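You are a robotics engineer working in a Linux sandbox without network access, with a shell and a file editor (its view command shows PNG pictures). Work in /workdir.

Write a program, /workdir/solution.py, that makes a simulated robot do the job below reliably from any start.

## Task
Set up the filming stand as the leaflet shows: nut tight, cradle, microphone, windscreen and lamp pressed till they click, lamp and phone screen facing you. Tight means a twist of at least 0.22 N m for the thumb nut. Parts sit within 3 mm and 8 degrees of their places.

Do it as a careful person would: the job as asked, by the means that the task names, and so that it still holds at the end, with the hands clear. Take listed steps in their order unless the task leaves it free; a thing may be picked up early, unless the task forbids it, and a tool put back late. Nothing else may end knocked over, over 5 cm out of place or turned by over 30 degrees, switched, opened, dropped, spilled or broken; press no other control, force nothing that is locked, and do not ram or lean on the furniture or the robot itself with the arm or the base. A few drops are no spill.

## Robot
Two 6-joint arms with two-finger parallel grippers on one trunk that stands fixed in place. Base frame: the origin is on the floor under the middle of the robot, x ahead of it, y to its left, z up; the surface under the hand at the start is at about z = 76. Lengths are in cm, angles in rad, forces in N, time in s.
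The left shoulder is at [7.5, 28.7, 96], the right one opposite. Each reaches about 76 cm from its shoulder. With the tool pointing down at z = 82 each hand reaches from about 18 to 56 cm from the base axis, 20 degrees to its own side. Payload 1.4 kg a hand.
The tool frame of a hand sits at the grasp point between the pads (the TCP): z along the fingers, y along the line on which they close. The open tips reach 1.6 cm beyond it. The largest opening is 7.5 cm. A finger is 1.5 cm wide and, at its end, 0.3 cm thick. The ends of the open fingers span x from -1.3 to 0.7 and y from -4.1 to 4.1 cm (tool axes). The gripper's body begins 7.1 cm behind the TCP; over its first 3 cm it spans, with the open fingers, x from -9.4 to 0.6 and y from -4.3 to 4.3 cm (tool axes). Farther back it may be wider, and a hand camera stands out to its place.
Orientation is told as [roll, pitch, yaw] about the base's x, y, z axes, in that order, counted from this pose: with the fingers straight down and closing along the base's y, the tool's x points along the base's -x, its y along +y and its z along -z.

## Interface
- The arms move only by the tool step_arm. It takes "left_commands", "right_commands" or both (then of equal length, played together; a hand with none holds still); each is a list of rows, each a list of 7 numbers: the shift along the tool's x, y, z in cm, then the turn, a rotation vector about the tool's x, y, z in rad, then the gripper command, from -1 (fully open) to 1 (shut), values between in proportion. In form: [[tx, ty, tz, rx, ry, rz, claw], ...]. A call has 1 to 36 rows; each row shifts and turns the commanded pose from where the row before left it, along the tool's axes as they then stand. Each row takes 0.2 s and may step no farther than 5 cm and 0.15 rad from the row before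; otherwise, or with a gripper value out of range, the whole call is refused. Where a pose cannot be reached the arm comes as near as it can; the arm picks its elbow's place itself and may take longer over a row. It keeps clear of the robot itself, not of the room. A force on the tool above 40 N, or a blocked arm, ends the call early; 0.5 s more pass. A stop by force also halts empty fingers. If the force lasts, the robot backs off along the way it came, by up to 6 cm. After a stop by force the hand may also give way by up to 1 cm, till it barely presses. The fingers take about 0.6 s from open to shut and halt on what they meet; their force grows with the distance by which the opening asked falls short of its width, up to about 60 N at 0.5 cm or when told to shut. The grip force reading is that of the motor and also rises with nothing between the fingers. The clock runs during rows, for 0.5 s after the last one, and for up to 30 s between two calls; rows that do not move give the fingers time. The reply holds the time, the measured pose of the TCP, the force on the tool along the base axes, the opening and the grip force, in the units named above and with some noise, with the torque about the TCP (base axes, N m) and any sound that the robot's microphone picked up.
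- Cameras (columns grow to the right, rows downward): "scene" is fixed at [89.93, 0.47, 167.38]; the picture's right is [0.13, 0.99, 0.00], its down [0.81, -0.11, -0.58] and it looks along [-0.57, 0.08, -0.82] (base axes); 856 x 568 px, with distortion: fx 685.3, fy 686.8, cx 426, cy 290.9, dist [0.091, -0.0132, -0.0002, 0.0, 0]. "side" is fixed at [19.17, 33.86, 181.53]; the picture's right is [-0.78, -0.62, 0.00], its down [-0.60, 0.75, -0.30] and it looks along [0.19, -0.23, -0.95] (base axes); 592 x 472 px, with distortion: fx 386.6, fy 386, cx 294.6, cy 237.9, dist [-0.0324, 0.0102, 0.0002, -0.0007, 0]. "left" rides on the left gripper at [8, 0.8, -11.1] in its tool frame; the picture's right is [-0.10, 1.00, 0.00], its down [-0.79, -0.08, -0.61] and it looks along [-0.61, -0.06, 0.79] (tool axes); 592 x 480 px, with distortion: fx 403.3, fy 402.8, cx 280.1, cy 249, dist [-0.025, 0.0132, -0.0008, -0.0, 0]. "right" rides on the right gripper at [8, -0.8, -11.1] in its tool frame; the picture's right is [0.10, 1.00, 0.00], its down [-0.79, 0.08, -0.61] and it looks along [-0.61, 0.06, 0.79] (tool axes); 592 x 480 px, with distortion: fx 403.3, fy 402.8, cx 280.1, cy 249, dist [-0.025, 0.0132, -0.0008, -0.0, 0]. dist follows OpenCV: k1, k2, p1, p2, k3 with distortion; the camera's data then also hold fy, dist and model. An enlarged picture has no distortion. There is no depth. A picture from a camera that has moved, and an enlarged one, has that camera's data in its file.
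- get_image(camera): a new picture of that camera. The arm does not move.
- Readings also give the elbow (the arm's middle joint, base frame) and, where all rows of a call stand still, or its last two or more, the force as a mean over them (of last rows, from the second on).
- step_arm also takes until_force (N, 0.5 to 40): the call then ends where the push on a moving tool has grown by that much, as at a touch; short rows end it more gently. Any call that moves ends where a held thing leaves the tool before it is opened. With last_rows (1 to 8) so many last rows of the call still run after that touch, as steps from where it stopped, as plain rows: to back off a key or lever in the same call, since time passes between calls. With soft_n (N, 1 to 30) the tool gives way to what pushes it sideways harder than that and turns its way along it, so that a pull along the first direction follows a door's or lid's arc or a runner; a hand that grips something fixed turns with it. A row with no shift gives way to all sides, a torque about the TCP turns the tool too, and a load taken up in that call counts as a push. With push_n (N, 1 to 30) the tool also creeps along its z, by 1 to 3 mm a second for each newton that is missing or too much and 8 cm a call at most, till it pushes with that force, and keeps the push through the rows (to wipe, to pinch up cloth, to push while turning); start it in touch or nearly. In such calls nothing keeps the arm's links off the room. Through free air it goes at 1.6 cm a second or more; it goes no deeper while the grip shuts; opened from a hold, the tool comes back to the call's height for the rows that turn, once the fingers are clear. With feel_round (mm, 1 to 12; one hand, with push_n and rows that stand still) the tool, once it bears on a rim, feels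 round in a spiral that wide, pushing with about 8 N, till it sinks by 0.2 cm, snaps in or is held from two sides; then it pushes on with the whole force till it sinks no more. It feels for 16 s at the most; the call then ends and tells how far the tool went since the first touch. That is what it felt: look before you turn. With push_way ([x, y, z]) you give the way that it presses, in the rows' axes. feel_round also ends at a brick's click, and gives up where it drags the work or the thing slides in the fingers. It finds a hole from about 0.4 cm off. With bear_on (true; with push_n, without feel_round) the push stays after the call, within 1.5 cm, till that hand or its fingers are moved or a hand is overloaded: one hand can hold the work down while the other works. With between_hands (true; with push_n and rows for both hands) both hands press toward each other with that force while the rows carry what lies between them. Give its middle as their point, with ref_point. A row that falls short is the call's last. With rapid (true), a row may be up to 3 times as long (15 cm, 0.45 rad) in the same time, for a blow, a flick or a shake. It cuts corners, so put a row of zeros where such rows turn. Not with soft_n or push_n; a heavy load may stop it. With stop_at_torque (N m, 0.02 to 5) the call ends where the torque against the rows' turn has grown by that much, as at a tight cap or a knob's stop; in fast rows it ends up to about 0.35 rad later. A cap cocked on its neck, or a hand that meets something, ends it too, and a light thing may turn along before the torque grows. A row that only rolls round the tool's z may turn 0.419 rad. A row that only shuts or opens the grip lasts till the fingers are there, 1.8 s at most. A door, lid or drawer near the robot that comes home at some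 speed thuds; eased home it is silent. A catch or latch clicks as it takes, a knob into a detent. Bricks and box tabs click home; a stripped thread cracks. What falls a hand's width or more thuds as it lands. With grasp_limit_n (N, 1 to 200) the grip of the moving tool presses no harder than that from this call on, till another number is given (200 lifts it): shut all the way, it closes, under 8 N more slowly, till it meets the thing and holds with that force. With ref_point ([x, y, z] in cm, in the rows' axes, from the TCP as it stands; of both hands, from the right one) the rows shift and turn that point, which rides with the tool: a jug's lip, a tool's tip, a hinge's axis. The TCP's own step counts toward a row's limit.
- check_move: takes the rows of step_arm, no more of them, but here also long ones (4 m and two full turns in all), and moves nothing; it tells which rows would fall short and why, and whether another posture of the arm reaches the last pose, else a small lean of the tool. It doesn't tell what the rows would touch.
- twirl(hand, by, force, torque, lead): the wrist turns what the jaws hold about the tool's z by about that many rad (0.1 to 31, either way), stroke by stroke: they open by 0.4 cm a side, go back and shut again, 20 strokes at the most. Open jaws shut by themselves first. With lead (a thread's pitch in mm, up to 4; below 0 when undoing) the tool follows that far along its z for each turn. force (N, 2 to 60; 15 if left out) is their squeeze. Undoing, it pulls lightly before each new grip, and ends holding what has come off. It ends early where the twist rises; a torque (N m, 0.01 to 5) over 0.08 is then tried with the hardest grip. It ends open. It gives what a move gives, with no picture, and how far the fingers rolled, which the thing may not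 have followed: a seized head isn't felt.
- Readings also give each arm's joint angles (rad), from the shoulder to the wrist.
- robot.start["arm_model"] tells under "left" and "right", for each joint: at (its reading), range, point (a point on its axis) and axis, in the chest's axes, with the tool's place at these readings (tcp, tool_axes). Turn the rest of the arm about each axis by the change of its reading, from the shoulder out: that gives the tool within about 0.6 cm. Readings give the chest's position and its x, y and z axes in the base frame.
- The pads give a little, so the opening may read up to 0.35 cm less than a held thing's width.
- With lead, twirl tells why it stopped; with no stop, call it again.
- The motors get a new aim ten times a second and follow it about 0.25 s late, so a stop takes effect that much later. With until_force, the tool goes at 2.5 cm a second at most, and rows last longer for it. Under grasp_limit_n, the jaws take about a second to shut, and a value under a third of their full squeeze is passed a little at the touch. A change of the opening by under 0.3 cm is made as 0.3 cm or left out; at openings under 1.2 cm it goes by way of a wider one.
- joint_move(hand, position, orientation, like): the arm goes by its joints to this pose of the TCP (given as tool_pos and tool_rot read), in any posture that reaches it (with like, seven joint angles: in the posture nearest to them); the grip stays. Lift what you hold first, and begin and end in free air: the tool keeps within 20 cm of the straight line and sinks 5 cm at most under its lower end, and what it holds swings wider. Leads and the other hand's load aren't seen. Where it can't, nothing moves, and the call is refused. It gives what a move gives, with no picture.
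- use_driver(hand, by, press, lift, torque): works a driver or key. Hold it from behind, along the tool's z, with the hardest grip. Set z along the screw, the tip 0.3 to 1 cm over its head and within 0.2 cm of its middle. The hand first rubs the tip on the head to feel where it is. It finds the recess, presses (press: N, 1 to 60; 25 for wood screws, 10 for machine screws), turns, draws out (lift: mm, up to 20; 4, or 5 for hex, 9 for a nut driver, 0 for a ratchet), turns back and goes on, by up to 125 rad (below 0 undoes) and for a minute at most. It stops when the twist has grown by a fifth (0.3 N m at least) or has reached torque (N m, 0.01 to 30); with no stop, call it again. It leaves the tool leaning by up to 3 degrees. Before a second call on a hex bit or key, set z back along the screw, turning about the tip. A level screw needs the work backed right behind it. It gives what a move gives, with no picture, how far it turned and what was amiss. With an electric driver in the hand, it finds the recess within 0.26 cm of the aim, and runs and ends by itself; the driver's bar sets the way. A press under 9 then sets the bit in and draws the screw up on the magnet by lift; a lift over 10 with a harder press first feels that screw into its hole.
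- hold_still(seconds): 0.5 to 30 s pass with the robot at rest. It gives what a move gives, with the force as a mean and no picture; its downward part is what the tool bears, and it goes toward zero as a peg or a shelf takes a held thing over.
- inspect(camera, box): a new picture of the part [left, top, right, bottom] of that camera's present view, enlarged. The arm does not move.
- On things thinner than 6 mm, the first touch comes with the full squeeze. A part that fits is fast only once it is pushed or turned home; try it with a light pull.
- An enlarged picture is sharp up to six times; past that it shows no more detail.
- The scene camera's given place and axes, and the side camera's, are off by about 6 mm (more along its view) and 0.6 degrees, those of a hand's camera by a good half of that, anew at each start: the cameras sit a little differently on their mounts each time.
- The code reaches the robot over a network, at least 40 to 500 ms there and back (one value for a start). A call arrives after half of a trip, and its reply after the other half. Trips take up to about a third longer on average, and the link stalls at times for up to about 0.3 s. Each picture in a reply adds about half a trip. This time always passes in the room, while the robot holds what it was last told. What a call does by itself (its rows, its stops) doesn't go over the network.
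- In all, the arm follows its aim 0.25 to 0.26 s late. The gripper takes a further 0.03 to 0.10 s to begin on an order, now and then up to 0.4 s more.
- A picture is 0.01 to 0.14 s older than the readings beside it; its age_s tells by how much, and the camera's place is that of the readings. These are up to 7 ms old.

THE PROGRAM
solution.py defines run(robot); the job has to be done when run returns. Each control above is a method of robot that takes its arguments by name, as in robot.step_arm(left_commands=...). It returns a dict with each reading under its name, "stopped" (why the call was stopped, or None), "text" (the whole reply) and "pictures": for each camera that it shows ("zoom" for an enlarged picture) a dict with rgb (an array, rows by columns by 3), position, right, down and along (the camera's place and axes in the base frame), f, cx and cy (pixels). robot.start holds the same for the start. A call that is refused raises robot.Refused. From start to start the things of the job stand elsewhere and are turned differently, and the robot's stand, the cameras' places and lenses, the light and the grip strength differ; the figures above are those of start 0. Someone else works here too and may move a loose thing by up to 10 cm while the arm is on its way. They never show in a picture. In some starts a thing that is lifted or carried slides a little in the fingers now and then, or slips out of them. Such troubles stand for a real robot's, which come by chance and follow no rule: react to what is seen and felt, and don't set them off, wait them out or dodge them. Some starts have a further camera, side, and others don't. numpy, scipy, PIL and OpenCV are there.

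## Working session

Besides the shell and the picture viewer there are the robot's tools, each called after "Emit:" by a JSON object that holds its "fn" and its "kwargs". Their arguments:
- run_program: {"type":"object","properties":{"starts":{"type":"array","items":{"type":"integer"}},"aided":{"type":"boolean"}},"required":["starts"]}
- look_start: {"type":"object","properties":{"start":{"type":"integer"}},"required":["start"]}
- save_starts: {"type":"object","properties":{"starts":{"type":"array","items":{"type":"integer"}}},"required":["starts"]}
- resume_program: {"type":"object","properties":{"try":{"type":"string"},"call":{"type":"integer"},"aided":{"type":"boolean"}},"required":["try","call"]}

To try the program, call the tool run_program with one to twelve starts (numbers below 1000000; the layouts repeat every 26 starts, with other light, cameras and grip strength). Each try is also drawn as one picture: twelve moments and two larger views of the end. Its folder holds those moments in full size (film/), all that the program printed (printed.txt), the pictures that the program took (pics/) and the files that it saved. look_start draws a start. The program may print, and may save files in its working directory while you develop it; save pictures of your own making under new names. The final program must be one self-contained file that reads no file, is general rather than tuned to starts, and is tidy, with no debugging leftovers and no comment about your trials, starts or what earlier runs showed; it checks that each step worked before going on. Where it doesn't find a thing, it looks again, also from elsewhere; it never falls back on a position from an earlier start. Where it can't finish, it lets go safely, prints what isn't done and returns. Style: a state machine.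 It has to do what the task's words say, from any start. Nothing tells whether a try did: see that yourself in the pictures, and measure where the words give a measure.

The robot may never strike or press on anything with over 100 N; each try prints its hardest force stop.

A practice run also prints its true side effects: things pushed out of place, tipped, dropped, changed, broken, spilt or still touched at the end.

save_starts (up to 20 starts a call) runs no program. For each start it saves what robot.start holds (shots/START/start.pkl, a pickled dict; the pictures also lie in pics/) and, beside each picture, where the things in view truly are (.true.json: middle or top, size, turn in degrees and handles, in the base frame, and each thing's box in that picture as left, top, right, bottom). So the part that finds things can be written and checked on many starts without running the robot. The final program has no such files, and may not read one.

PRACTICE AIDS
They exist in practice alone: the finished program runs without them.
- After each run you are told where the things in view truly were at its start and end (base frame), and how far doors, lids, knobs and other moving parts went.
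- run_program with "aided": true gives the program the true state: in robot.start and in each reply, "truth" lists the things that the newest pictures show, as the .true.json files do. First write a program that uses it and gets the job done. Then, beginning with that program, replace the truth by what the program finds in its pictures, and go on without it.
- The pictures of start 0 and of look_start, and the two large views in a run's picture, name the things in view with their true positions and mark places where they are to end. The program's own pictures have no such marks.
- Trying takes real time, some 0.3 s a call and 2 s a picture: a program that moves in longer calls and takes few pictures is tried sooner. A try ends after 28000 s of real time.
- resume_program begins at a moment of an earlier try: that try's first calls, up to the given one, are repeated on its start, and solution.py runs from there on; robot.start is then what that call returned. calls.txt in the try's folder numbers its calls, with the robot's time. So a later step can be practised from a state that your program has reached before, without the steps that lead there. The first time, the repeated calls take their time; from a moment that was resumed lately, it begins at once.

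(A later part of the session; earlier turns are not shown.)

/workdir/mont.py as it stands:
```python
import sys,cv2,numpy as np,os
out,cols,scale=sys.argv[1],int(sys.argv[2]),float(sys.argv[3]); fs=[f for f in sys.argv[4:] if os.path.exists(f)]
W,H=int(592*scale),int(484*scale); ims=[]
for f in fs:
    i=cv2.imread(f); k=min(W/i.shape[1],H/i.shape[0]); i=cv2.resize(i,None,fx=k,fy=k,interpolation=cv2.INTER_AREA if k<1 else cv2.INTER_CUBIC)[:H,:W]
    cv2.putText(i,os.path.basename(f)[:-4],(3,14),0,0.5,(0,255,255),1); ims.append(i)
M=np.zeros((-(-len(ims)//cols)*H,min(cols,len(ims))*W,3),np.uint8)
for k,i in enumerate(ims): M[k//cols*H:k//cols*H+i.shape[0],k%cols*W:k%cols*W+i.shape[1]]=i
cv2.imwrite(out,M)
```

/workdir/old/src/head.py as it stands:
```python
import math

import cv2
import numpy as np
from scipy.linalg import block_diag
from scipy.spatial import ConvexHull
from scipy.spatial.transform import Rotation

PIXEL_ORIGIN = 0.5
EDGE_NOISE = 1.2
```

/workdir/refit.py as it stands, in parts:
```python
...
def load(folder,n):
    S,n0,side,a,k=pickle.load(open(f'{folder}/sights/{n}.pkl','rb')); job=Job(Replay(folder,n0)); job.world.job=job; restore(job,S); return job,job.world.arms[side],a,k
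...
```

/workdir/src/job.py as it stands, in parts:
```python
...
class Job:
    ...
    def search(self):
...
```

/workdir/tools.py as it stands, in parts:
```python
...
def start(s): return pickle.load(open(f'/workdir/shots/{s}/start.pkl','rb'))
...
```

```bash
cd /workdir && for s in 9 17 7 6; do sed -n '/lamp seat/,$p' runs/032_start$s/log.txt | grep -v "settle\|push rows 3 \|^[a-z_]*:" | sed 's/ real.*//; s/ sd .*//; s/  */ /g; s/inhand.*toseat/toseat/' | cut -c1-150; done; python3 mont.py v/m.png 3 0.7 $(ls runs/032_start9/ov/*right* | tail -4 | head -3) $(ls runs/032_start17/ov/*right* | tail -4 | head -3)
```

```text
== 23 lamp seat clock 48
 30 see lamp 0.62 [left:0.00 right:0.63 scene:0.73] toseat [-0.5 0.5 47.7]mm [1. 0.9 0.9]
 36 see lamp 0.59 [left:0.00 right:0.54 scene:0.74] toseat [ 1.5 1.7 24.4]mm [ 0.7 -0.5 -1.3]
 39 push rows 6 F [0.3 0. 0.4] M [ 0.1 0. -0.04] w 2.4 off [ 6.7 -4.2 21.1]
 40 push rows 20 F [-0.2 1. -3.3] M [-0.24 -0.23 -0.06] w 2.4 off [-5.1 2.2 8.7]
 41 push rows 2 F [0.8 0.3 0. ] M [-0.06 0.08 0.01] w 2.4 off [-4.8 0. 2.4]
 44 see lamp 0.60 [left:0.00 right:0.51 scene:0.74] toseat [0.9 0.3 2.1]mm [ 0.5 -0. -1.5]
== 44 lamp press clock 78
 >> 49 heard: snap
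 50 push rows 6 F [-3.5 1. -0.5] M [ 0.04 0.03 -0.04] w 2.4 off [0.3 0.9 1.1]
== 50 lamp release clock 90
 55 see lamp 0.69 [left:0.00 right:0.53] toseat [-0. 0. 0.4]mm [ 0.1 0.1 -1. ]
 >> 60 stopped in row 15 (right hand): the force on the tool changed by as much as was asked; the commanded pose now lies on the row's line, as far al
stop stopped in row 15 (right hand): the force on the tool changed by as much as was asked; the commanded pose now lies on the row's line, as far alon
left_joint angles: [-0.38, -0.534, 0.0, 2.068, 1.321, 1.436, -0.604]
== 63 end clock 122
== 22 lamp seat clock 50
 29 see lamp 0.64 [left:0.00 scene:0.66 right:0.56] toseat [-9.1 7.5 43.7]mm [ 3.3 3. -1.9]
 35 see lamp 0.56 [left:0.00 scene:0.66 right:0.63] toseat [-0.8 0.9 23.2]mm [0.3 0.5 0.5]
 38 push rows 7 F [-2.3 1.5 2.6] M [0.27 0.34 0.1 ] w 2.3 off [ 4.3 0.7 21.1]
 39 push rows 20 F [-1. -0.1 -0.9] M [-0.06 -0.04 0.02] w 2.28 off [-4.5 3.9 8.6]
 40 push rows 2 F [-1.1 0.7 0.7] M [0.06 0.2 0. ] w 2.28 off [-3.8 1.9 3.1]
 43 see lamp 0.62 [left:0.00 scene:0.64 right:0.66] toseat [-0. -0.3 1.8]mm [-0.1 0.1 -1.9]
== 43 lamp press clock 80
 >> 49 heard: snap
 50 push rows 6 F [-1.4 0.1 -3.4] M [ 0.07 -0.18 0.06] w 2.28 off [0.1 0.6 0.5]
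== 50 lamp release clock 93
 55 see lamp 0.59 [left:0.00 scene:0.67] toseat [-0.4 -0.1 -0.2]mm [ 0.1 0.1 -2.1]
 >> 60 stopped in row 16 (right hand): the force on the tool changed by as much as was asked; the commanded pose now lies on the row's line, as far al
stop stopped in row 16 (right hand): the force on the tool changed by as much as was asked; the commanded pose now lies on the row's line, as far alon
left_joint angles: [-0.393, -0.508, 0.0, 2.063, 1.393, 1.431, -0.625]
== 63 end clock 128
== 21 lamp seat clock 46
 28 see lamp 0.53 [left:0.00 scene:0.75 right:0.55] toseat [-2.7 0.8 48.7]mm [ 1.1 0.7 -0.6]
 34 see lamp 0.51 [left:0.00 scene:0.69 right:0.52] toseat [-1.5 -3.5 23.5]mm [-0.3 0.2 -0.6]
 36 push rows 6 F [-0.5 1.2 1.1] M [ 0.09 0.05 -0.02] w 2.32 off [ 6.2 -2.7 21.7]
 37 push rows 20 F [-1.8 -0.4 -0.9] M [-0.17 -0.03 0.05] w 2.32 off [-6.2 2.3 7.4]
 38 push rows 2 F [1.3 0.1 0.2] M [-0.03 0.07 0. ] w 2.3 off [-5.3 0.3 3.2]
 41 see lamp 0.51 [left:0.00 scene:0.66 right:0.54] toseat [ 0.4 -0.2 3.1]mm [-0. -0.5 -1.2]
== 41 lamp press clock 75
 >> 47 heard: snap
 48 push rows 6 F [-0.4 0.5 -1.3] M [-0.01 0.02 0.02] w 2.3 off [-0.9 -2.6 0.3]
== 48 lamp release clock 88
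 53 see lamp 0.53 [left:0.00 scene:0.67] toseat [-0.2 -0.2 -0.1]mm [ 0. 0.1 -0.8]
 >> 58 stopped in row 13 (right hand): the force on the tool changed by as much as was asked; the commanded pose now lies on the row's line, as far al
stop stopped in row 13 (right hand): the force on the tool changed by as much as was asked; the commanded pose now lies on the row's line, as far alon
left_joint angles: [-0.408, -0.515, 0.0, 2.058, 1.415, 1.421, -0.62]
== 61 end clock 122
== 23 lamp seat clock 54
 30 see lamp 0.59 [right:0.56 scene:0.75 left:0.57] toseat [-4. -0.1 55.4]mm [-0.3 0. 0.3]
 35 see lamp 0.59 [right:0.62 scene:0.66 left:0.59] toseat [-0. 0.4 25.6]mm [0.2 0.2 0.1]
 36 push rows 6 F [ 1.4 -0.9 1.4] M [-0.01 0.07 0.01] w 2.21 off [ 4.3 4.6 20.6]
 37 push rows 20 F [ 0.3 -0.1 -0.9] M [ 0.07 -0.24 -0.01] w 2.21 off [-3.9 -0.5 10. ]
 38 push rows 2 F [-0.5 0.4 -0.4] M [ 0.08 0.02 -0.03] w 2.21 off [-1.3 -2.5 4.4]
 41 see lamp 0.57 [right:0.60 scene:0.61 left:0.60] toseat [ 0.2 -0.4 5.4]mm [-0.3 0.2 1. ]
== 41 lamp press clock 85
 >> 45 heard: snap
 46 push rows 6 F [ 1.5 0.4 -2.6] M [ 0.19 -0.29 -0.03] w 2.21 off [-0.9 -0.6 -0.1]
== 46 lamp release clock 97
 51 see lamp 0.58 [right:0.57 scene:0.63] toseat [ 0.3 0. -0.2]mm [ 0. -0.2 1.3]
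 >> 56 stopped in row 20 (right hand): the force on the tool changed by as much as was asked; the commanded pose now lies on the row's line, as far al
stop stopped in row 20 (right hand): the force on the tool changed by as much as was asked; the commanded pose now lies on the row's line, as far alon
left_joint angles: [-0.387, -0.499, 0.0, 2.054, 1.395, 1.436, -0.611]
== 59 end clock 130
```

View /workdir/v/m.png

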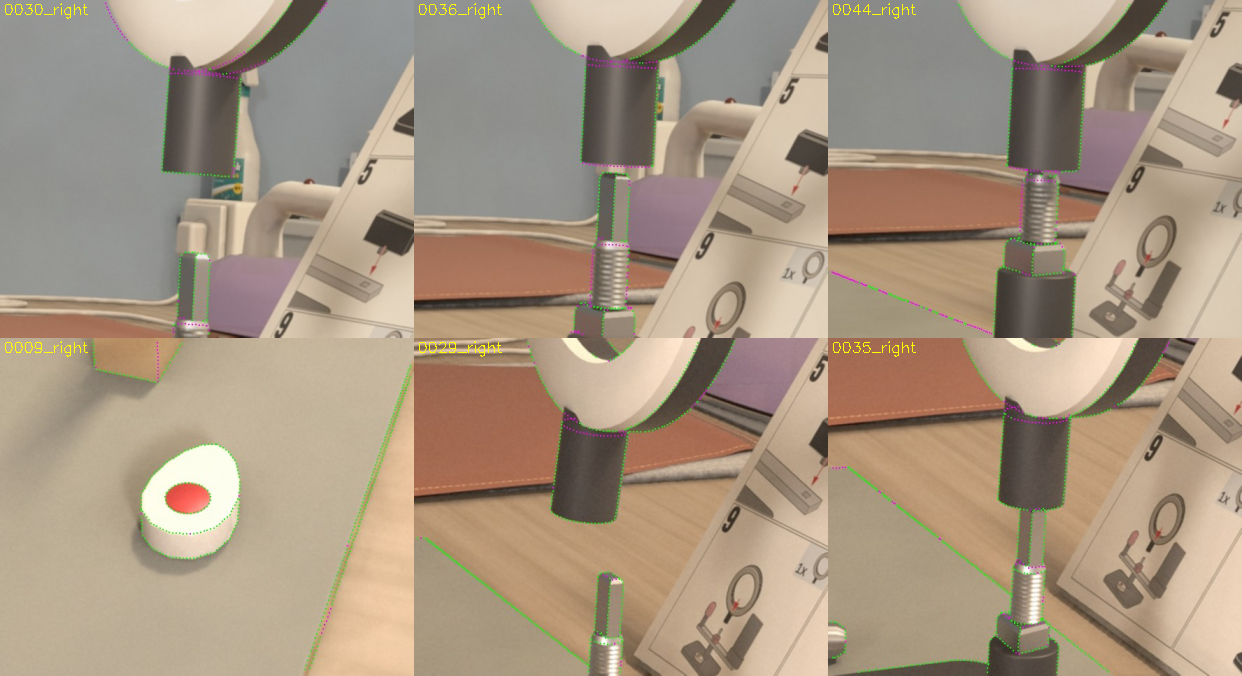

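```bash
cd /workdir && cat > lags.py <<'E'
import pickle,sys,numpy as np
np.set_printoptions(precision=1,suppress=True,linewidth=200)
run,a,b=sys.argv[1],int(sys.argv[2]),int(sys.argv[3])
f=open(f'runs/{run}/lags.pkl','rb')
while True:
    try: d=pickle.load(f)
    except EOFError: break
    if a<=d['n']<=b: print(d['n'],d['side'][0],int(d['loaded']),'short',np.degrees(d['target'][-1]-d['q']),'cmd-q',np.degrees(d['cmd']-d['q']),'F',d['F'])
E
python3 lags.py 032_start9 57 63; tail -6 runs/032_start9/calls.txt | cut -c1-150; cat > clicks.py <<'E'
import glob,re,sys
R={}
for f in sorted(sum([glob.glob(f'runs/{p}*/log.txt') for p in sys.argv[1:]],[])):
    part=None
    for l in open(f):
        if l.startswith('=='):
            w=l.split(); part=w[2] if w[3]=='press' else None; k=0
        elif part and 'push rows 3' in l: k+=1
        elif part and 'snap' in l: R.setdefault(part,[]).append(f"{re.search(r'start(\d+)',f)[1]}:{3*k+6}")
for k,v in R.items(): print(k,*v)
E
python3 clicks.py 029 030 031 032; python3 lagfit.py 031 | tail -12
```

```text
58 r 0 short [-0.   0.3  0.1  0.3  0.6  0.1] cmd-q [ 0.4  0.8 -0.7 -0.5  0.7  0.7] F [-1.7 -1.4  0.6]
59 r 0 short [-0.   0.3 -0.6  0.4 -0.  -0.2] cmd-q [ 0.4  1.  -0.1 -0.1  0.6  0.5] F [0.3 0.1 0.8]
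62 r 0 short [ 0.  -0.5  0.4 -0.3 -0.1 -0. ] cmd-q [ 0.4 -0.7 -0.4  0.3  0.6  0.5] F [-0.3 -1.  -1.2]
63 r 0 short [-0.7  0.4  0.4  0.2 -0.3 -0.6] cmd-q [-0.7 -0.3  0.4  0.6 -0.7 -0.7] F [1.  0.4 1. ]
58 108.5 s step_arm
59 109.9 s step_arm
60 113.6 s step_arm
61 114.4 s joint_move
62 116.4 s step_arm
63 122.4 s step_arm
cradle 0:12 11:21 2:18 3:15 4:18 5:9 6:15 7:12 8:15 1:12 12:18 14:15 15:15 16:15 17:15 19:18 21:15 24:15 9:18
microphone 0:18 11:15 2:12 3:21 4:18 5:15 6:15 7:15 8:15 1:18 12:18 14:18 15:15 16:18 17:15 19:18 21:18 24:15 9:21
windscreen 0:9 2:6 4:6 6:6 7:6 8:6 1:6 12:6 14:6 15:6 16:6 17:6 19:6 21:6 24:6 9:6
lamp 0:9 2:15 0:9 4:12 6:18 7:15 1:21 12:21 14:21 15:18 16:18 19:15 21:21 24:12 9:15 17:21 6:15 7:21 9:18
031_start1 bar 2.85/1.35(5.6) cra -0.31/0.39(6.9) lam 0.63/2.00(4.8) mic -0.10/0.30(4.5) nut 0.76/0.40(3.6) pho 6.24/-0.29(8.4) rem -0.19/0.04(4.8) win -1.20/-0.91(12.0) free rms 5.6
031_start12 bar 2.36/2.06(7.7) cra -0.24/0.72(6.8) lam 1.82/1.36(6.3) mic -0.19/0.76(6.9) nut 1.42/-0.56(3.7) pho 1.90/1.77(3.1) rem 0.86/0.54(5.3) win -0.39/-1.49(5.6) free rms 4.6
031_start14 bar 2.58/2.40(10.0) cra 0.14/0.00(16.0) lam 1.86/1.68(6.3) mic 0.01/0.45(10.0) nut -0.97/-0.42(10.7) pho 1.67/1.98(5.9) rem 0.38/-0.01(12.6) win -0.39/0.05(12.3) free rms 8.7
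031_start15 bar 4.35/1.50(16.2) cra 0.12/-0.13(7.5) lam 1.06/1.78(4.0) mic 0.22/0.17(7.7) nut 1.24/-0.53(10.3) pho 1.12/1.45(8.9) rem 0.94/0.08(4.5) win 0.71/0.89(5.1) free rms 7.0
031_start16 bar 1.49/2.44(5.3) cra 0.54/0.51(5.5) lam 0.91/1.80(2.4) mic 0.11/0.71(4.5) nut 0.17/1.70(20.8) pho 2.05/1.82(7.5) rem 0.06/0.40(4.0) win 0.00/0.54(4.7) free rms 5.9
031_start17 bar 1.54/2.29(5.4) cra 0.13/0.53(10.2) lam 0.32/4.07(26.7) mic 0.39/0.47(6.9) nut 0.78/0.09(2.6) pho 2.70/1.34(4.2) rem 0.32/-0.08(5.9) win 0.24/0.08(6.5) free rms 15.0
031_start19 bar 2.49/2.02(15.9) cra 0.41/0.36(7.6) lam 1.87/1.61(14.4) mic 0.55/0.35(4.5) nut -2.39/2.14(9.4) pho 2.22/2.16(3.8) rem 0.73/0.17(6.3) win 0.70/0.87(6.0) free rms 6.5
031_start21 bar 1.44/2.48(4.3) cra 0.55/0.58(10.1) lam 0.98/1.63(4.3) mic -0.26/0.67(6.3) nut 1.33/-0.97(15.7) pho 1.51/1.66(4.8) rem 0.28/0.46(5.7) win 0.44/0.69(6.5) free rms 6.1
031_start24 bar 1.95/2.32(6.3) cra -0.91/0.28(5.6) lam 0.97/1.76(4.7) mic -0.04/0.79(5.1) nut 0.23/-0.07(6.4) pho 3.10/1.50(6.4) rem -0.64/0.40(5.3) win -1.57/9.68(4.0) free rms 5.7
031_start9 bar 2.48/3.14(7.1) cra -0.13/0.68(6.5) lam 7.13/1.78(48.6) mic 0.06/0.64(6.7) nut 0.55/1.09(4.6) pho 1.23/1.65(6.0) rem -1.01/0.43(5.1) win 0.32/1.66(6.5) free rms 7.6
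```

```bash
cd /workdir && ls && wc -l src/*.py && cat build.sh mk.sh && cat src/head.py
```

```text
__pycache__
armdata.pkl
build.sh
cad.json
cad0.py
cadfit.py
camfix.pkl
clicks.py
dev.py
ed.py
exp.py
finger.npy
lagfit.py
lags.py
lg.sh
mk.sh
mont.py
off.py
old
par.sh
pics
refit.py
runs
shots
solution.py
src
src_bak5
src_bak6
src_bak7
start0
t1.py
t10.py
t11.py
t12.py
t13.py
t14.py
t15.py
t16.py
t17.py
t18.py
t19.py
t2.py
t20.py
t3.py
t4.py
t5.py
t6.py
t7.py
t8.py
t9.py
tools.py
v
   182 src/arm.py
   108 src/belief.py
    99 src/grasp.py
    46 src/hand.py
    21 src/head.py
   483 src/job.py
   145 src/kin.py
    85 src/parts.py
   281 src/plan.py
   148 src/shape.py
   253 src/vision.py
   316 src/world.py
  2167 total
#!/bin/bash
# build.sh [extra files] -> solution.py
cd /workdir; F=""; for f in head kin shape parts hand grasp belief vision arm world plan job; do [ -f src/$f.py ] && F="$F src/$f.py"; done; cat $F "$@" > solution.py; python3 -m py_compile solution.py
#!/bin/bash
# mk.sh "python cfg statements" [extra files]
cd /workdir; echo "$1" > v/cfg.py; shift; ./build.sh dev.py v/cfg.py "$@"
"""Sets up the filming stand with two soft arms.

Every thing, camera and arm has a pose in one shared estimate (Belief), which is corrected by fitting the
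things' edges to pictures (Fit). Arm drives a hand to a true pose against its joints' friction, Planner picks
grasps and ways, and Job is the state machine that works through the leaflet. Lengths are in cm.
"""
import contextlib
import functools
import itertools
import math
import re
from collections import namedtuple

import cv2
import numpy as np
from scipy.spatial import ConvexHull, cKDTree
from scipy.spatial.transform import Rotation

HANDS = ('left', 'right')
X, Y, Z = np.eye(3)
TOOL_DOWN = np.diag([-1.0, 1.0, -1.0])
```

```bash
cd /workdir && cat src/job.py | head -520
```

```text
# ---------------------------------------------------------------- the job

STILL = (0.02, 0.4)  # doubts (cm, degrees) of any part, then of a resting one and of a held one, ever wider
RESTING = [([0.25, 0.25, 0.04], [1, 1, 4]), ([0.9, 0.9, 0.2], [6, 6, 14]), (0.6, [20, 20, 10])]
HELD = [(0.12, 2.5), (0.45, 10), (0.8, [10, 30, 10])]
PITCH, TIGHT = 0.175, 0.38  # the nut's thread, and the twist (N m, with the wrist's friction) at which it is left
LOOKOUTS = [(20, 36, 101, -12, 15), (26, 12, 99, -15, 5), (30, 42, 101, 5, 5)]  # place, heading and lean of the left hand


def wiggle(width=0.35):
    """Small shifts and turns that wind out from a pose and back."""
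    phase = np.linspace(0, math.pi, 1 + int(58 * width))[1:]
    swell, angle = np.sin(phase), 14.3 * width * phase
    return pose(width * np.c_[swell * np.cos(angle), swell * np.sin(angle), 0 * swell]) @ turn(Z, 2.5 * swell * np.sin(1.4 * angle))


def aside(step):
    """The step that puts a part out of the way instead: into its holder, or else on a free place of the board."""
    return step._replace(on='board', seat=HOLDERS.get(step.part), turns=1, entry=step.lift - 1.0, snug=0.0, fasten=None)


class Job:
    """The state machine: each state does its work, checks it and returns the next state."""

    def __init__(self, robot):
        self.world = World(robot)
        self.todo, self.abandoned, self.grasps, self.checks, self.fresh_starts = list(STEPS), [], {}, 0, 4
        self.shaded = []  # the steps whose parts have to make way before the bar goes on
        self.fastened = set()
        self.begin_step()

    def run(self, state):
        while state:
            try:
                state = state()
            except (Setback, self.world.robot.Refused) as trouble:
                print(f'{self.step.part if self.todo else "at the end"}: {trouble}')
                self.setbacks += 1
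                state = self.recover if self.setbacks < 12 and self.todo else self.finish if self.setbacks < 15 else None
        left = [step.part for step in self.todo + self.abandoned if step.on != 'board']
        print('Not done: ' + ', '.join(left) if left else 'The stand is set up.')

    def begin_step(self):
        self.move, self.shunned, self.setbacks, self.plans = None, [], 0, 0
        for arm in self.world.arms.values():
            arm.clicked = False

    def next_step(self):
        self.todo.pop(0)
        self.begin_step()
        return self.plan if self.todo else self.finish if self.abandoned else self.check

    @property
    def step(self):
        return self.todo[0]

    @property
    def thing(self):
        return self.world.things[self.step.part]

    def bearer(self, step):
        return self.world.things.get(step.on, self.world.board)

    def seats(self, step):
        """The poses in which a part is home, its face toward the robot."""
        if step.seat is None:
            return resting_places(self.world, self.world.things[step.part])
        seat = self.bearer(step).T @ step.seat
        return seat @ turn(Z, 180 * (seat[0, 0] < 0) + np.arange(step.turns) * 360 / step.turns)

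    def above(self, height, like=None):
        """The pose this far over the seat that is turned most like the part."""
        seats = self.seats(self.step)
        return seats[angle_between(seats, self.thing.T if like is None else like).argmin()] @ pose(height * Z)

    def offset(self):
        return apply(inv(self.above(0)), self.thing.position)

    def is_in(self, height, least=0.2):
        """Whether the part stands on its seat's axis, no higher than this; the deeper the seat, the more may it seem off."""
        step, (x, y, z) = self.step, self.offset()
        within, tilt = max(least, min((step.entry - step.snug) / 2, 0.5)), angle_between(self.above(0), self.thing.T)
        return math.hypot(x, y) < within and -0.5 < z < height + within and tilt < step.sway + 180 / step.turns * (step.turns > 2)

    def is_done(self):
        """Whether the part has been left in its place; one that was fastened cannot be just a little off."""
        if self.world.holder(self.thing) or self.step.seat is None:
            return False
        return self.thing in self.fastened and length(self.offset()) < 3 if self.step.fasten else self.is_in(0.1, 0.25)

    # -------- moves that several states share

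    def go(self, arm, T):
        goal = arm.joints_for(T)
        if arm.sweep(goal - arm.q) > 0.5:
            arm.travel(free_way(self.world, arm, goal))

    def park(self, arm, place=LOOKOUTS[0]):
        x, y, z, heading, lean = place
        T = tool_pose([x, y * arm.sign, z], heading * arm.sign, lean)
        if length(arm.hand.position - T[:3, 3]) > 4:
            self.go(arm, T)

    def watch(self, arm):
        """Has the free hand look at the part's seat from the side."""
        arm.grip(OPEN)
        self.go(arm, lookout(self.world, arm, apply(self.above(self.step.entry), lathe([(1.8, -1), (1.8, 1)], 8).reshape(-1, 3))))
        self.world.look([arm.side], without=self.thing)

    def vantage(self, arm, T, load=None):
        """The pose near a given one from which the hand has the most room to come or go."""
        poses = np.array([raised(backed(T, 0 if load else back), up) for back, up in ((2, 2), (0, 3), (3, 0), (1, 1), (0, 1.5), (0, 0))])
        q = arm.joints_for(poses)
        room = clearance(arm.placed(q, arm.width), self.world.obstacles([load]), 2.0)
        return poses[np.argmax(room - np.arange(len(poses)) * 0.15 - 20 * np.maximum(0.06 - arm.chain.margin(q), 0))]

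    def sight(self, arm, doubts, others=0, at_seat=False):
        """Measures the part anew, with this hand's camera and so many others."""
        world, thing = self.world, self.thing
        point, holder = thing.position if at_seat else apply(thing.T, thing.shape.middle), world.holder(thing)
        views = world.look([arm.side] + world.watchers(thing, point, arm.side)[:others], point, 5.5, thing)
        quality, turned = world.measure(thing, views, doubts, holder.hand.T if holder else None)
        if turned:
            raise Setback('it lies the other way round')
        if quality < 0.35 and others < 3:
            self.sight(arm, doubts + (HELD if holder else RESTING)[1:], 3, at_seat)
        elif quality < 0.35 and world.shown(thing, views) > 0.3:
            if not holder:
                world.missing.add(thing)
            raise Setback('it does not show where it was')

    def reach_for(self, arm, grasp):
        """Brings the open fingers round the part; tells whether it lay as it was thought to."""
        thing, doubts = self.thing, HELD if self.world.holder(self.thing) else RESTING
        planned = thing.T @ grasp.T
        arm.grip(grasp.width + PLAY)
        self.go(arm, self.vantage(arm, backed(planned, grasp.depth)))
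        self.sight(arm, doubts, 1)
        for back in (grasp.depth - 0.7, 0):
            target = thing.T @ grasp.T
            if length(target[:3, 3] - planned[:3, 3]) > 0.8 or angle_between(target, planned) > 6:
                return False
            arm.settle(backed(target, back), within=0.2, degrees=2, tries=2)
            if not back and length(arm.hand.position - target[:3, 3]) > 1.0:
                raise Setback('the fingers are held up')
            self.sight(arm, [STILL, doubts[0]])
        arm.settle(thing.T @ grasp.T, within=0.15, degrees=2, tries=3)
        return True

    def hold(self, arm, grasp):
        """Shuts the fingers on the part, checks that they have it and takes its weight."""
        thing, giver = self.thing, self.world.holder(self.thing)
        arm.grip(0, self.step.squeeze)
        if not max(grasp.width - 1.5, 0.3) < arm.width < grasp.width + 0.35:
            raise Setback('the fingers missed it')
        thing.put(arm.hand, thing.T).loosen(*HELD[0], arm.hand.T)
        if giver:
            giver.take_weight(0, apply(thing.T, thing.shape.middle))
        arm.take_weight(self.step.weight, apply(thing.T, thing.shape.middle))

    def draw(self, arm, least):
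        """Lifts the held part clear of where it was, and wiggles it if it sticks."""
        world, thing, start, lifts = self.world, self.thing, self.thing.T, least + np.linspace(0, 1.5, 6)
        q = arm.joints_for(raised(arm.hand.T, lifts))
        room = clearance(arm.placed(q, arm.width) + [(thing.shape, raised(start, lifts), 0.0)], world.obstacles([thing]), 1.5)
        lift = lifts[np.argmax(room + 0.02 * lifts - 20 * np.maximum(0.06 - arm.chain.margin(q), 0))]
        for force in (0, 0, 2, 4, 0):
            if force:
                self.bear(arm, -force, raised(start, thing.position[2] - start[2, 3]) @ wiggle())
            arm.follow(arm.line(raised(start, lift) @ inv(thing.value), 0.4))
            if thing.position[2] - start[2, 3] > lift - 0.9:
                return
        raise Setback('it is stuck')

    def let_go(self, arm, grasp, parent, play=PLAY):
        """Lets the part rest, opens the fingers and backs away."""
        arm.take_weight(0, apply(self.thing.T, self.thing.shape.middle))
        self.thing.put(parent, self.thing.T)
        arm.grip(grasp.width + play)
        self.back_off(arm, grasp.depth)

    def back_off(self, arm, depth):
        out = backed(arm.hand.T, depth)
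        path = np.vstack([arm.line(out, 0.8), arm.joints_for(self.vantage(arm, out))])
        arm.follow(path[np.r_[True, np.minimum.accumulate(arm.chain.margin(path[1:])) > 0.02]])

    def carry(self, arm, T):
        """Takes the held part to a pose, or to somewhat above it."""
        self.park(self.world.other(arm))
        self.go(arm, self.vantage(arm, T @ inv(self.thing.value), self.thing))

    def steer(self, arm, T, **limits):
        """Brings the held part to a pose."""
        arm.settle(T @ inv(self.thing.value), self.thing.position, **limits)

    def bear(self, arm, force, poses):
        """Presses the held part down while it is led through these poses."""
        arm.follow(arm.joints_for(poses @ inv(self.thing.value)), arm.winding(-force * Z, self.thing.position))

    def sink(self, arm, floor, width):
        """Lowers the held part toward a height over its seat, and wiggles it where it sticks."""
        for _ in range(8):
            aim = max(self.offset()[2] - 1.5, floor - 0.2)
            arm.follow(arm.line(self.above(aim) @ inv(self.thing.value), 0.25), 0)
            stuck = self.offset()[2]
            if stuck > aim + 0.35 or aim < floor:
                for force in (2.0, 4.0):
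                    if self.offset()[2] > max(floor + 0.08, stuck - 0.3):
                        self.bear(arm, force, self.above(self.offset()[2]) @ wiggle(width))
                if self.offset()[2] > stuck - 0.3 or self.offset()[2] < floor + 0.15:
                    break
        if arm.load.any():
            self.bear(arm, 0.5, np.array([self.above(self.offset()[2])] * 2))

    def snug(self, arm, room):
        """Twists the nut with a firm grip, by so many degrees at most; tells whether it bore the twist that makes it tight."""
        arm.grip(0, 45)
        axis, gripped, twists, turned = pose(self.thing.position), arm.hand.T, [0.0], 0.0
        while len(twists) < 20 and turned > -room and np.mean(twists[-2:]) < TIGHT:
            wound = arm.winding(np.zeros(3), axis[:3, 3], -min(25 + 8 * len(twists), 52) * Z)
            arm.follow(arm.joints_for(axis @ turn(Z, turned - np.array([0.6, 1.2])) @ inv(axis) @ gripped), wound)
            turned = math.degrees(rotvec(arm.hand.T[:3, :3] @ gripped[:3, :3].T)[2])
            twists.append(arm.torque[2])
        arm.follow([arm.q], 0)
        return np.mean(twists[-2:]) >= TIGHT

    def mount(self, step, degrees):
        """Takes a part to be home, but for its play."""
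        thing, seats = self.world.things[step.part], self.seats(step)
        seat = seats[angle_between(seats, thing.T).argmin()]
        thing.put(self.bearer(step), seat).loosen(0.03, degrees, seat)

    def unsettle(self):
        """Allows for a touch having shifted whatever bears the seat."""
        for bearer in self.bearer(self.step).line()[:-1]:
            bearer.loosen([0.05, 0.05, 0], [0, 0, 0.4])

    # -------- states

    def survey(self):
        world = self.world
        pictures = world.robot.start['pictures']
        views = [View(pictures[name], world.lenses[name].camera) for name in world.fixed + list(HANDS)]
        if not world.find_board(views):
            raise Setback('the board is not in sight')
        for arm, view in zip(world.arms.values(), views[-2:]):
            world.learn(view, arm.fingers)
        for arm in world.arms.values():
            self.park(arm)
        world.find([world.things[name] for name in LOOSE])
        shadow = cKDTree(bar_shadow(world))
        gaps = {thing.name: shadow.query(apply(thing.T, thing.shape.cloud)[:, :2])[0].min() for thing in world.known()}
        self.shaded = [step for step in STEPS[2:6] if gaps.get(step.part, NEVER) < 2.5]
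        return self.plan

    def plan(self):
        world, step, thing = self.world, self.step, self.thing
        self.plans += 1
        if self.plans > 40:
            return self.finish
        if thing in world.missing:
            return self.search
        if self.is_done():
            return self.next_step()
        self.fastened.discard(thing)
        if step.fasten == 'tighten' and self.is_in(step.snug) and not world.holder(thing):
            return self.tighten
        if step is STEPS[1] and self.shaded:
            self.todo.insert(0, aside(self.shaded.pop()))
            return self.plan
        if thing.name not in self.grasps:
            self.grasps[thing.name] = usable_grasps(thing, world.arms['left'])
        seats = raised(self.seats(step), step.snug * (step.fasten == 'tighten'))
        for slack in (0, 0.3):
            grasps = [grasp._replace(slack=grasp.slack + slack) for grasp in self.grasps[thing.name]]
            self.move = Route(world, step, grasps, seats, self.shunned).solve()
            if self.move and not world.holder(thing):
                return self.pick
            if self.move:
                return self.hand_over if self.move.aloft else self.set_down if self.move.onward or step.seat is None else self.seat
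        if step.seat is None and not world.holder(thing):
            return self.next_step()
        raise Setback('no hold takes it to its place')

    def search(self):
        world, thing = self.world, self.thing
        hints = [thing.T, self.above(0), self.above(self.step.snug)]
        for place in LOOKOUTS:
            for arm in world.arms.values():
                self.park(arm, place)
            world.adopt(world.trials(world.board, world.known(), [world.take('scene')], [(0, 0), ([2, 2, 0], [0, 0, 3])]))
            world.find([thing], hints)
            if thing not in world.missing:
                return self.plan
        self.setbacks += 3
        raise Setback('it is not in sight')

    def pick(self):
        arm, grasp = self.move.hold
        self.park(self.world.other(arm))
        if not self.reach_for(arm, grasp):
            self.back_off(arm, 1.0)
            return self.plan
        self.hold(arm, grasp)
        if self.step.fasten == 'press' and self.is_in(self.step.snug):
            return self.press
        self.draw(arm, self.step.lift)
        self.sight(arm, HELD, 1)
        return self.plan

    def hand_over(self):
        (giver, given), (taker, taken) = self.move.hold, self.move.onward.hold
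        self.park(taker)
        self.go(giver, self.move.goal @ inv(self.thing.value))
        if not self.reach_for(taker, taken):
            self.back_off(taker, 1.0)
            return self.plan
        self.hold(taker, taken)
        giver.grip(given.width + PLAY)
        self.back_off(giver, given.depth)
        self.sight(taker, HELD, 1)
        return self.plan

    def set_down(self):
        (arm, grasp), goal = self.move.hold, self.move.goal
        self.carry(arm, raised(goal, 1.5))
        self.sight(arm, HELD)
        self.steer(arm, raised(goal, 0.6), within=0.2, tries=2)
        arm.follow(arm.line(raised(goal, -0.1) @ inv(self.thing.value), 0.25), 0)
        self.let_go(arm, grasp, self.world.board)
        self.world.rest(self.thing, goal)
        self.sight(arm, RESTING)
        return self.plan if self.move.onward else self.next_step()

    def seat(self):
        step, arm, height = self.step, self.move.hold.arm, self.step.entry
        self.unsettle()
        self.carry(arm, self.above(height + 1.0, self.move.goal))
        blind = not arm.lens.shows(self.above(0)[None, :3, 3])[0]
        for attempt in range(5):
            if attempt == (0 if blind or self.setbacks else 1):
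                self.watch(self.world.other(arm))
            if not attempt:
                self.sight(arm, HELD, 1 + blind, True)
            self.steer(arm, self.above(height + 0.3), tries=3)
            self.sight(arm, [STILL, *HELD], 2, True)
            self.steer(arm, self.above(height + 0.25), tries=2)
            if length(self.offset()[:2]) < 0.4:
                self.sink(arm, step.snug, 0.35 if attempt < 3 else 0.6)
                if self.offset()[2] > step.snug + 0.2:
                    self.unsettle()
                self.sight(arm, [(0.05, 1.0), *HELD[1:]], 2, True)
            if self.is_in(step.snug):
                return getattr(self, step.fasten or 'release')
            height = min(self.offset()[2], step.entry)
            if length(self.offset()[:2]) > 0.45:
                height = step.entry
                arm.follow(arm.line(raised(arm.hand.T, max(height + 0.7 - self.offset()[2], 0.3)), 0.4))
        raise Setback('it does not go into its place')

    def press(self):
        thing, arm, force = self.thing, self.move.hold.arm, 3
        home, newton = arm.joints_for(raised(arm.hand.T, -self.offset()[2])), arm.winding(-Z, thing.position)
        while not arm.clicked and force < 27:
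            force += 3
            arm.follow([home] * 3, np.outer(force - np.arange(3)[::-1], newton))
        arm.follow([home] * 6, np.outer(np.linspace(force, 1, 7)[1:], newton))
        if not arm.clicked:
            self.sight(arm, HELD, 1, True)
            raise Setback('it did not click')
        return self.release

    def tighten(self):
        """Runs the nut down with a grip so light that the fingers slip once it bears on the bar."""
        world, nut, bar, foot = self.world, self.thing, self.world.things['bar'], self.world.things['foot']
        if world.holder(nut):
            self.let_go(*self.move.hold, foot)
        hold, angles = widest_stroke(world, nut)
        (arm, grasp), turns = hold, turn(Z, np.linspace(angles[0], angles[-1], 2 + int(np.ptp(angles) / 7)))
        self.move, middle = Move(hold, nut.T, False, None), len(turns) // 2
        stroke = lambda: pose(nut.position) @ turns @ grasp.T
        self.park(world.other(arm))
        nut.put(foot, pose(nut.position) @ turns[middle])
        if not self.reach_for(arm, grasp):
            raise Setback('it is not on its thread')
        lead = PITCH * np.ptp(angles) / 360

        def swing_back(to):
            at = max(angle_between(stroke(), arm.hand.T).argmin(), to)
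            arm.follow(arm.joints_for(stroke()[to:at + 1][::-1]))

        for count in range(1, int(1.6 / lead)):
            swing_back(0)
            arm.grip(0, 9)
            arm.follow(arm.joints_for(raised(stroke(), -0.1)), 0)
            twist = arm.torque[2]
            nut.put(foot, raised(nut.T, -min(lead, max(self.offset()[2], 0))))
            arm.grip(grasp.width + 1.1)
            swing_back(middle)
            if count % 5 == 0 or self.offset()[2] < 0.12:
                bar.loosen(0.03, [3, 0.5, 1], foot.T @ STEPS[1].seat)
                self.sight(arm, [([0.03, 0.03, 0.15], 0.5)], 1)
            if self.offset()[2] < (0.15 if twist > 0.16 or count % 5 == 0 else 0.03):
                arm.settle(stroke()[middle], within=0.15, degrees=2, tries=2)
                if self.snug(arm, np.ptp(angles) / 2):
                    self.mount(STEPS[1], [0.3, 0.3, 1.5])
                    return self.release
                arm.grip(grasp.width + 1.1)
        raise Setback('it does not run down its thread')

    def release(self):
        (arm, grasp), step = self.move.hold, self.step
        self.let_go(arm, grasp, self.bearer(step), 0.8)
        if arm.clicked or step.fasten == 'tighten':
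            self.fastened.add(self.thing)
        self.unsettle()
        self.mount(step, [0.5, 0.5, 2] if step.fasten else [step.sway / 2, 2, 2])
        self.sight(arm, [(0.05, 0.5)] + [(0.5, 10)] * (self.thing not in self.fastened), 1, True)
        if not self.is_done():
            raise Setback('it did not stay in its place')
        return self.next_step()

    def check(self):
        """Looks the whole stand over, and takes up again any step that no longer holds."""
        world = self.world
        for arm in world.arms.values():
            self.park(arm)
        self.checks += 1
        views = world.look(world.lenses, world.things['nut'].position + 3 * Z, 19.0)
        for step in STEPS:
            thing = world.things[step.part]
            if world.measure(thing, views, [(0.05, 1.0), (0.05, 4.0)], thing.T)[0] < 0.3 < world.shown(thing, views):
                world.missing.add(thing)
                self.todo.append(step)
        return self.plan if self.todo and self.checks < 3 else None

    def recover(self):
        """Takes stock of what the hands hold, and brings them out of tight places."""
        world, step, thing = self.world, self.step, self.thing
        holder, move, self.move = world.holder(thing), self.move, None
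        if holder:
            holder.grip(0, step.squeeze)
        if holder and holder.width < 0.3:
            world.missing.add(thing.put(world.board, thing.T))
            holder.take_weight(0, holder.hand.position)
        elif move:
            self.shunned.append(move)
        for arm in world.arms.values():
            if arm is world.holder(thing):
                over_seat = step.seat is not None and length(self.offset()[:2]) < 2
                if over_seat and self.offset()[2] < step.entry + 1:
                    self.draw(arm, step.entry + 1 - self.offset()[2])
            elif clearance(arm.placed(arm.q[None], arm.width), world.obstacles(), 2.5)[0] < 2.5:
                arm.grip(min(max(arm.width, move.hold.grasp.width if move else 0) + 0.8, OPEN))
                self.back_off(arm, 3.5)
        if world.holder(thing) and self.setbacks % 4 == 3 and step.on != 'board' and self.fresh_starts:
            self.fresh_starts -= 1
            self.todo.insert(0, aside(step))
        return self.plan

    def finish(self):
        """Gives up what is left: puts away what is held, or at least lowers it, and takes the hands away."""
        world = self.world
        holder = self.todo and world.holder(self.thing)
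        if holder and not self.abandoned:
            self.abandoned, self.todo = self.todo, [aside(self.step)]
            self.begin_step()
            return self.plan
        if holder:
            thing, drops = self.thing, np.arange(0, 40, 0.3)
            room = clearance([(thing.shape, raised(thing.T, -drops), 0.0)], world.obstacles([thing]), 0.3)
            with contextlib.suppress(Setback):
                holder.follow(holder.line(raised(holder.hand.T, -drops[np.argmax(room < 0.3)]), 0.5), 0)
            self.let_go(holder, Grasp(None, holder.width, 0), world.board)
        for arm in world.arms.values():
            self.park(arm)


def run(robot):
    job = Job(robot)
    job.run(job.survey)
```

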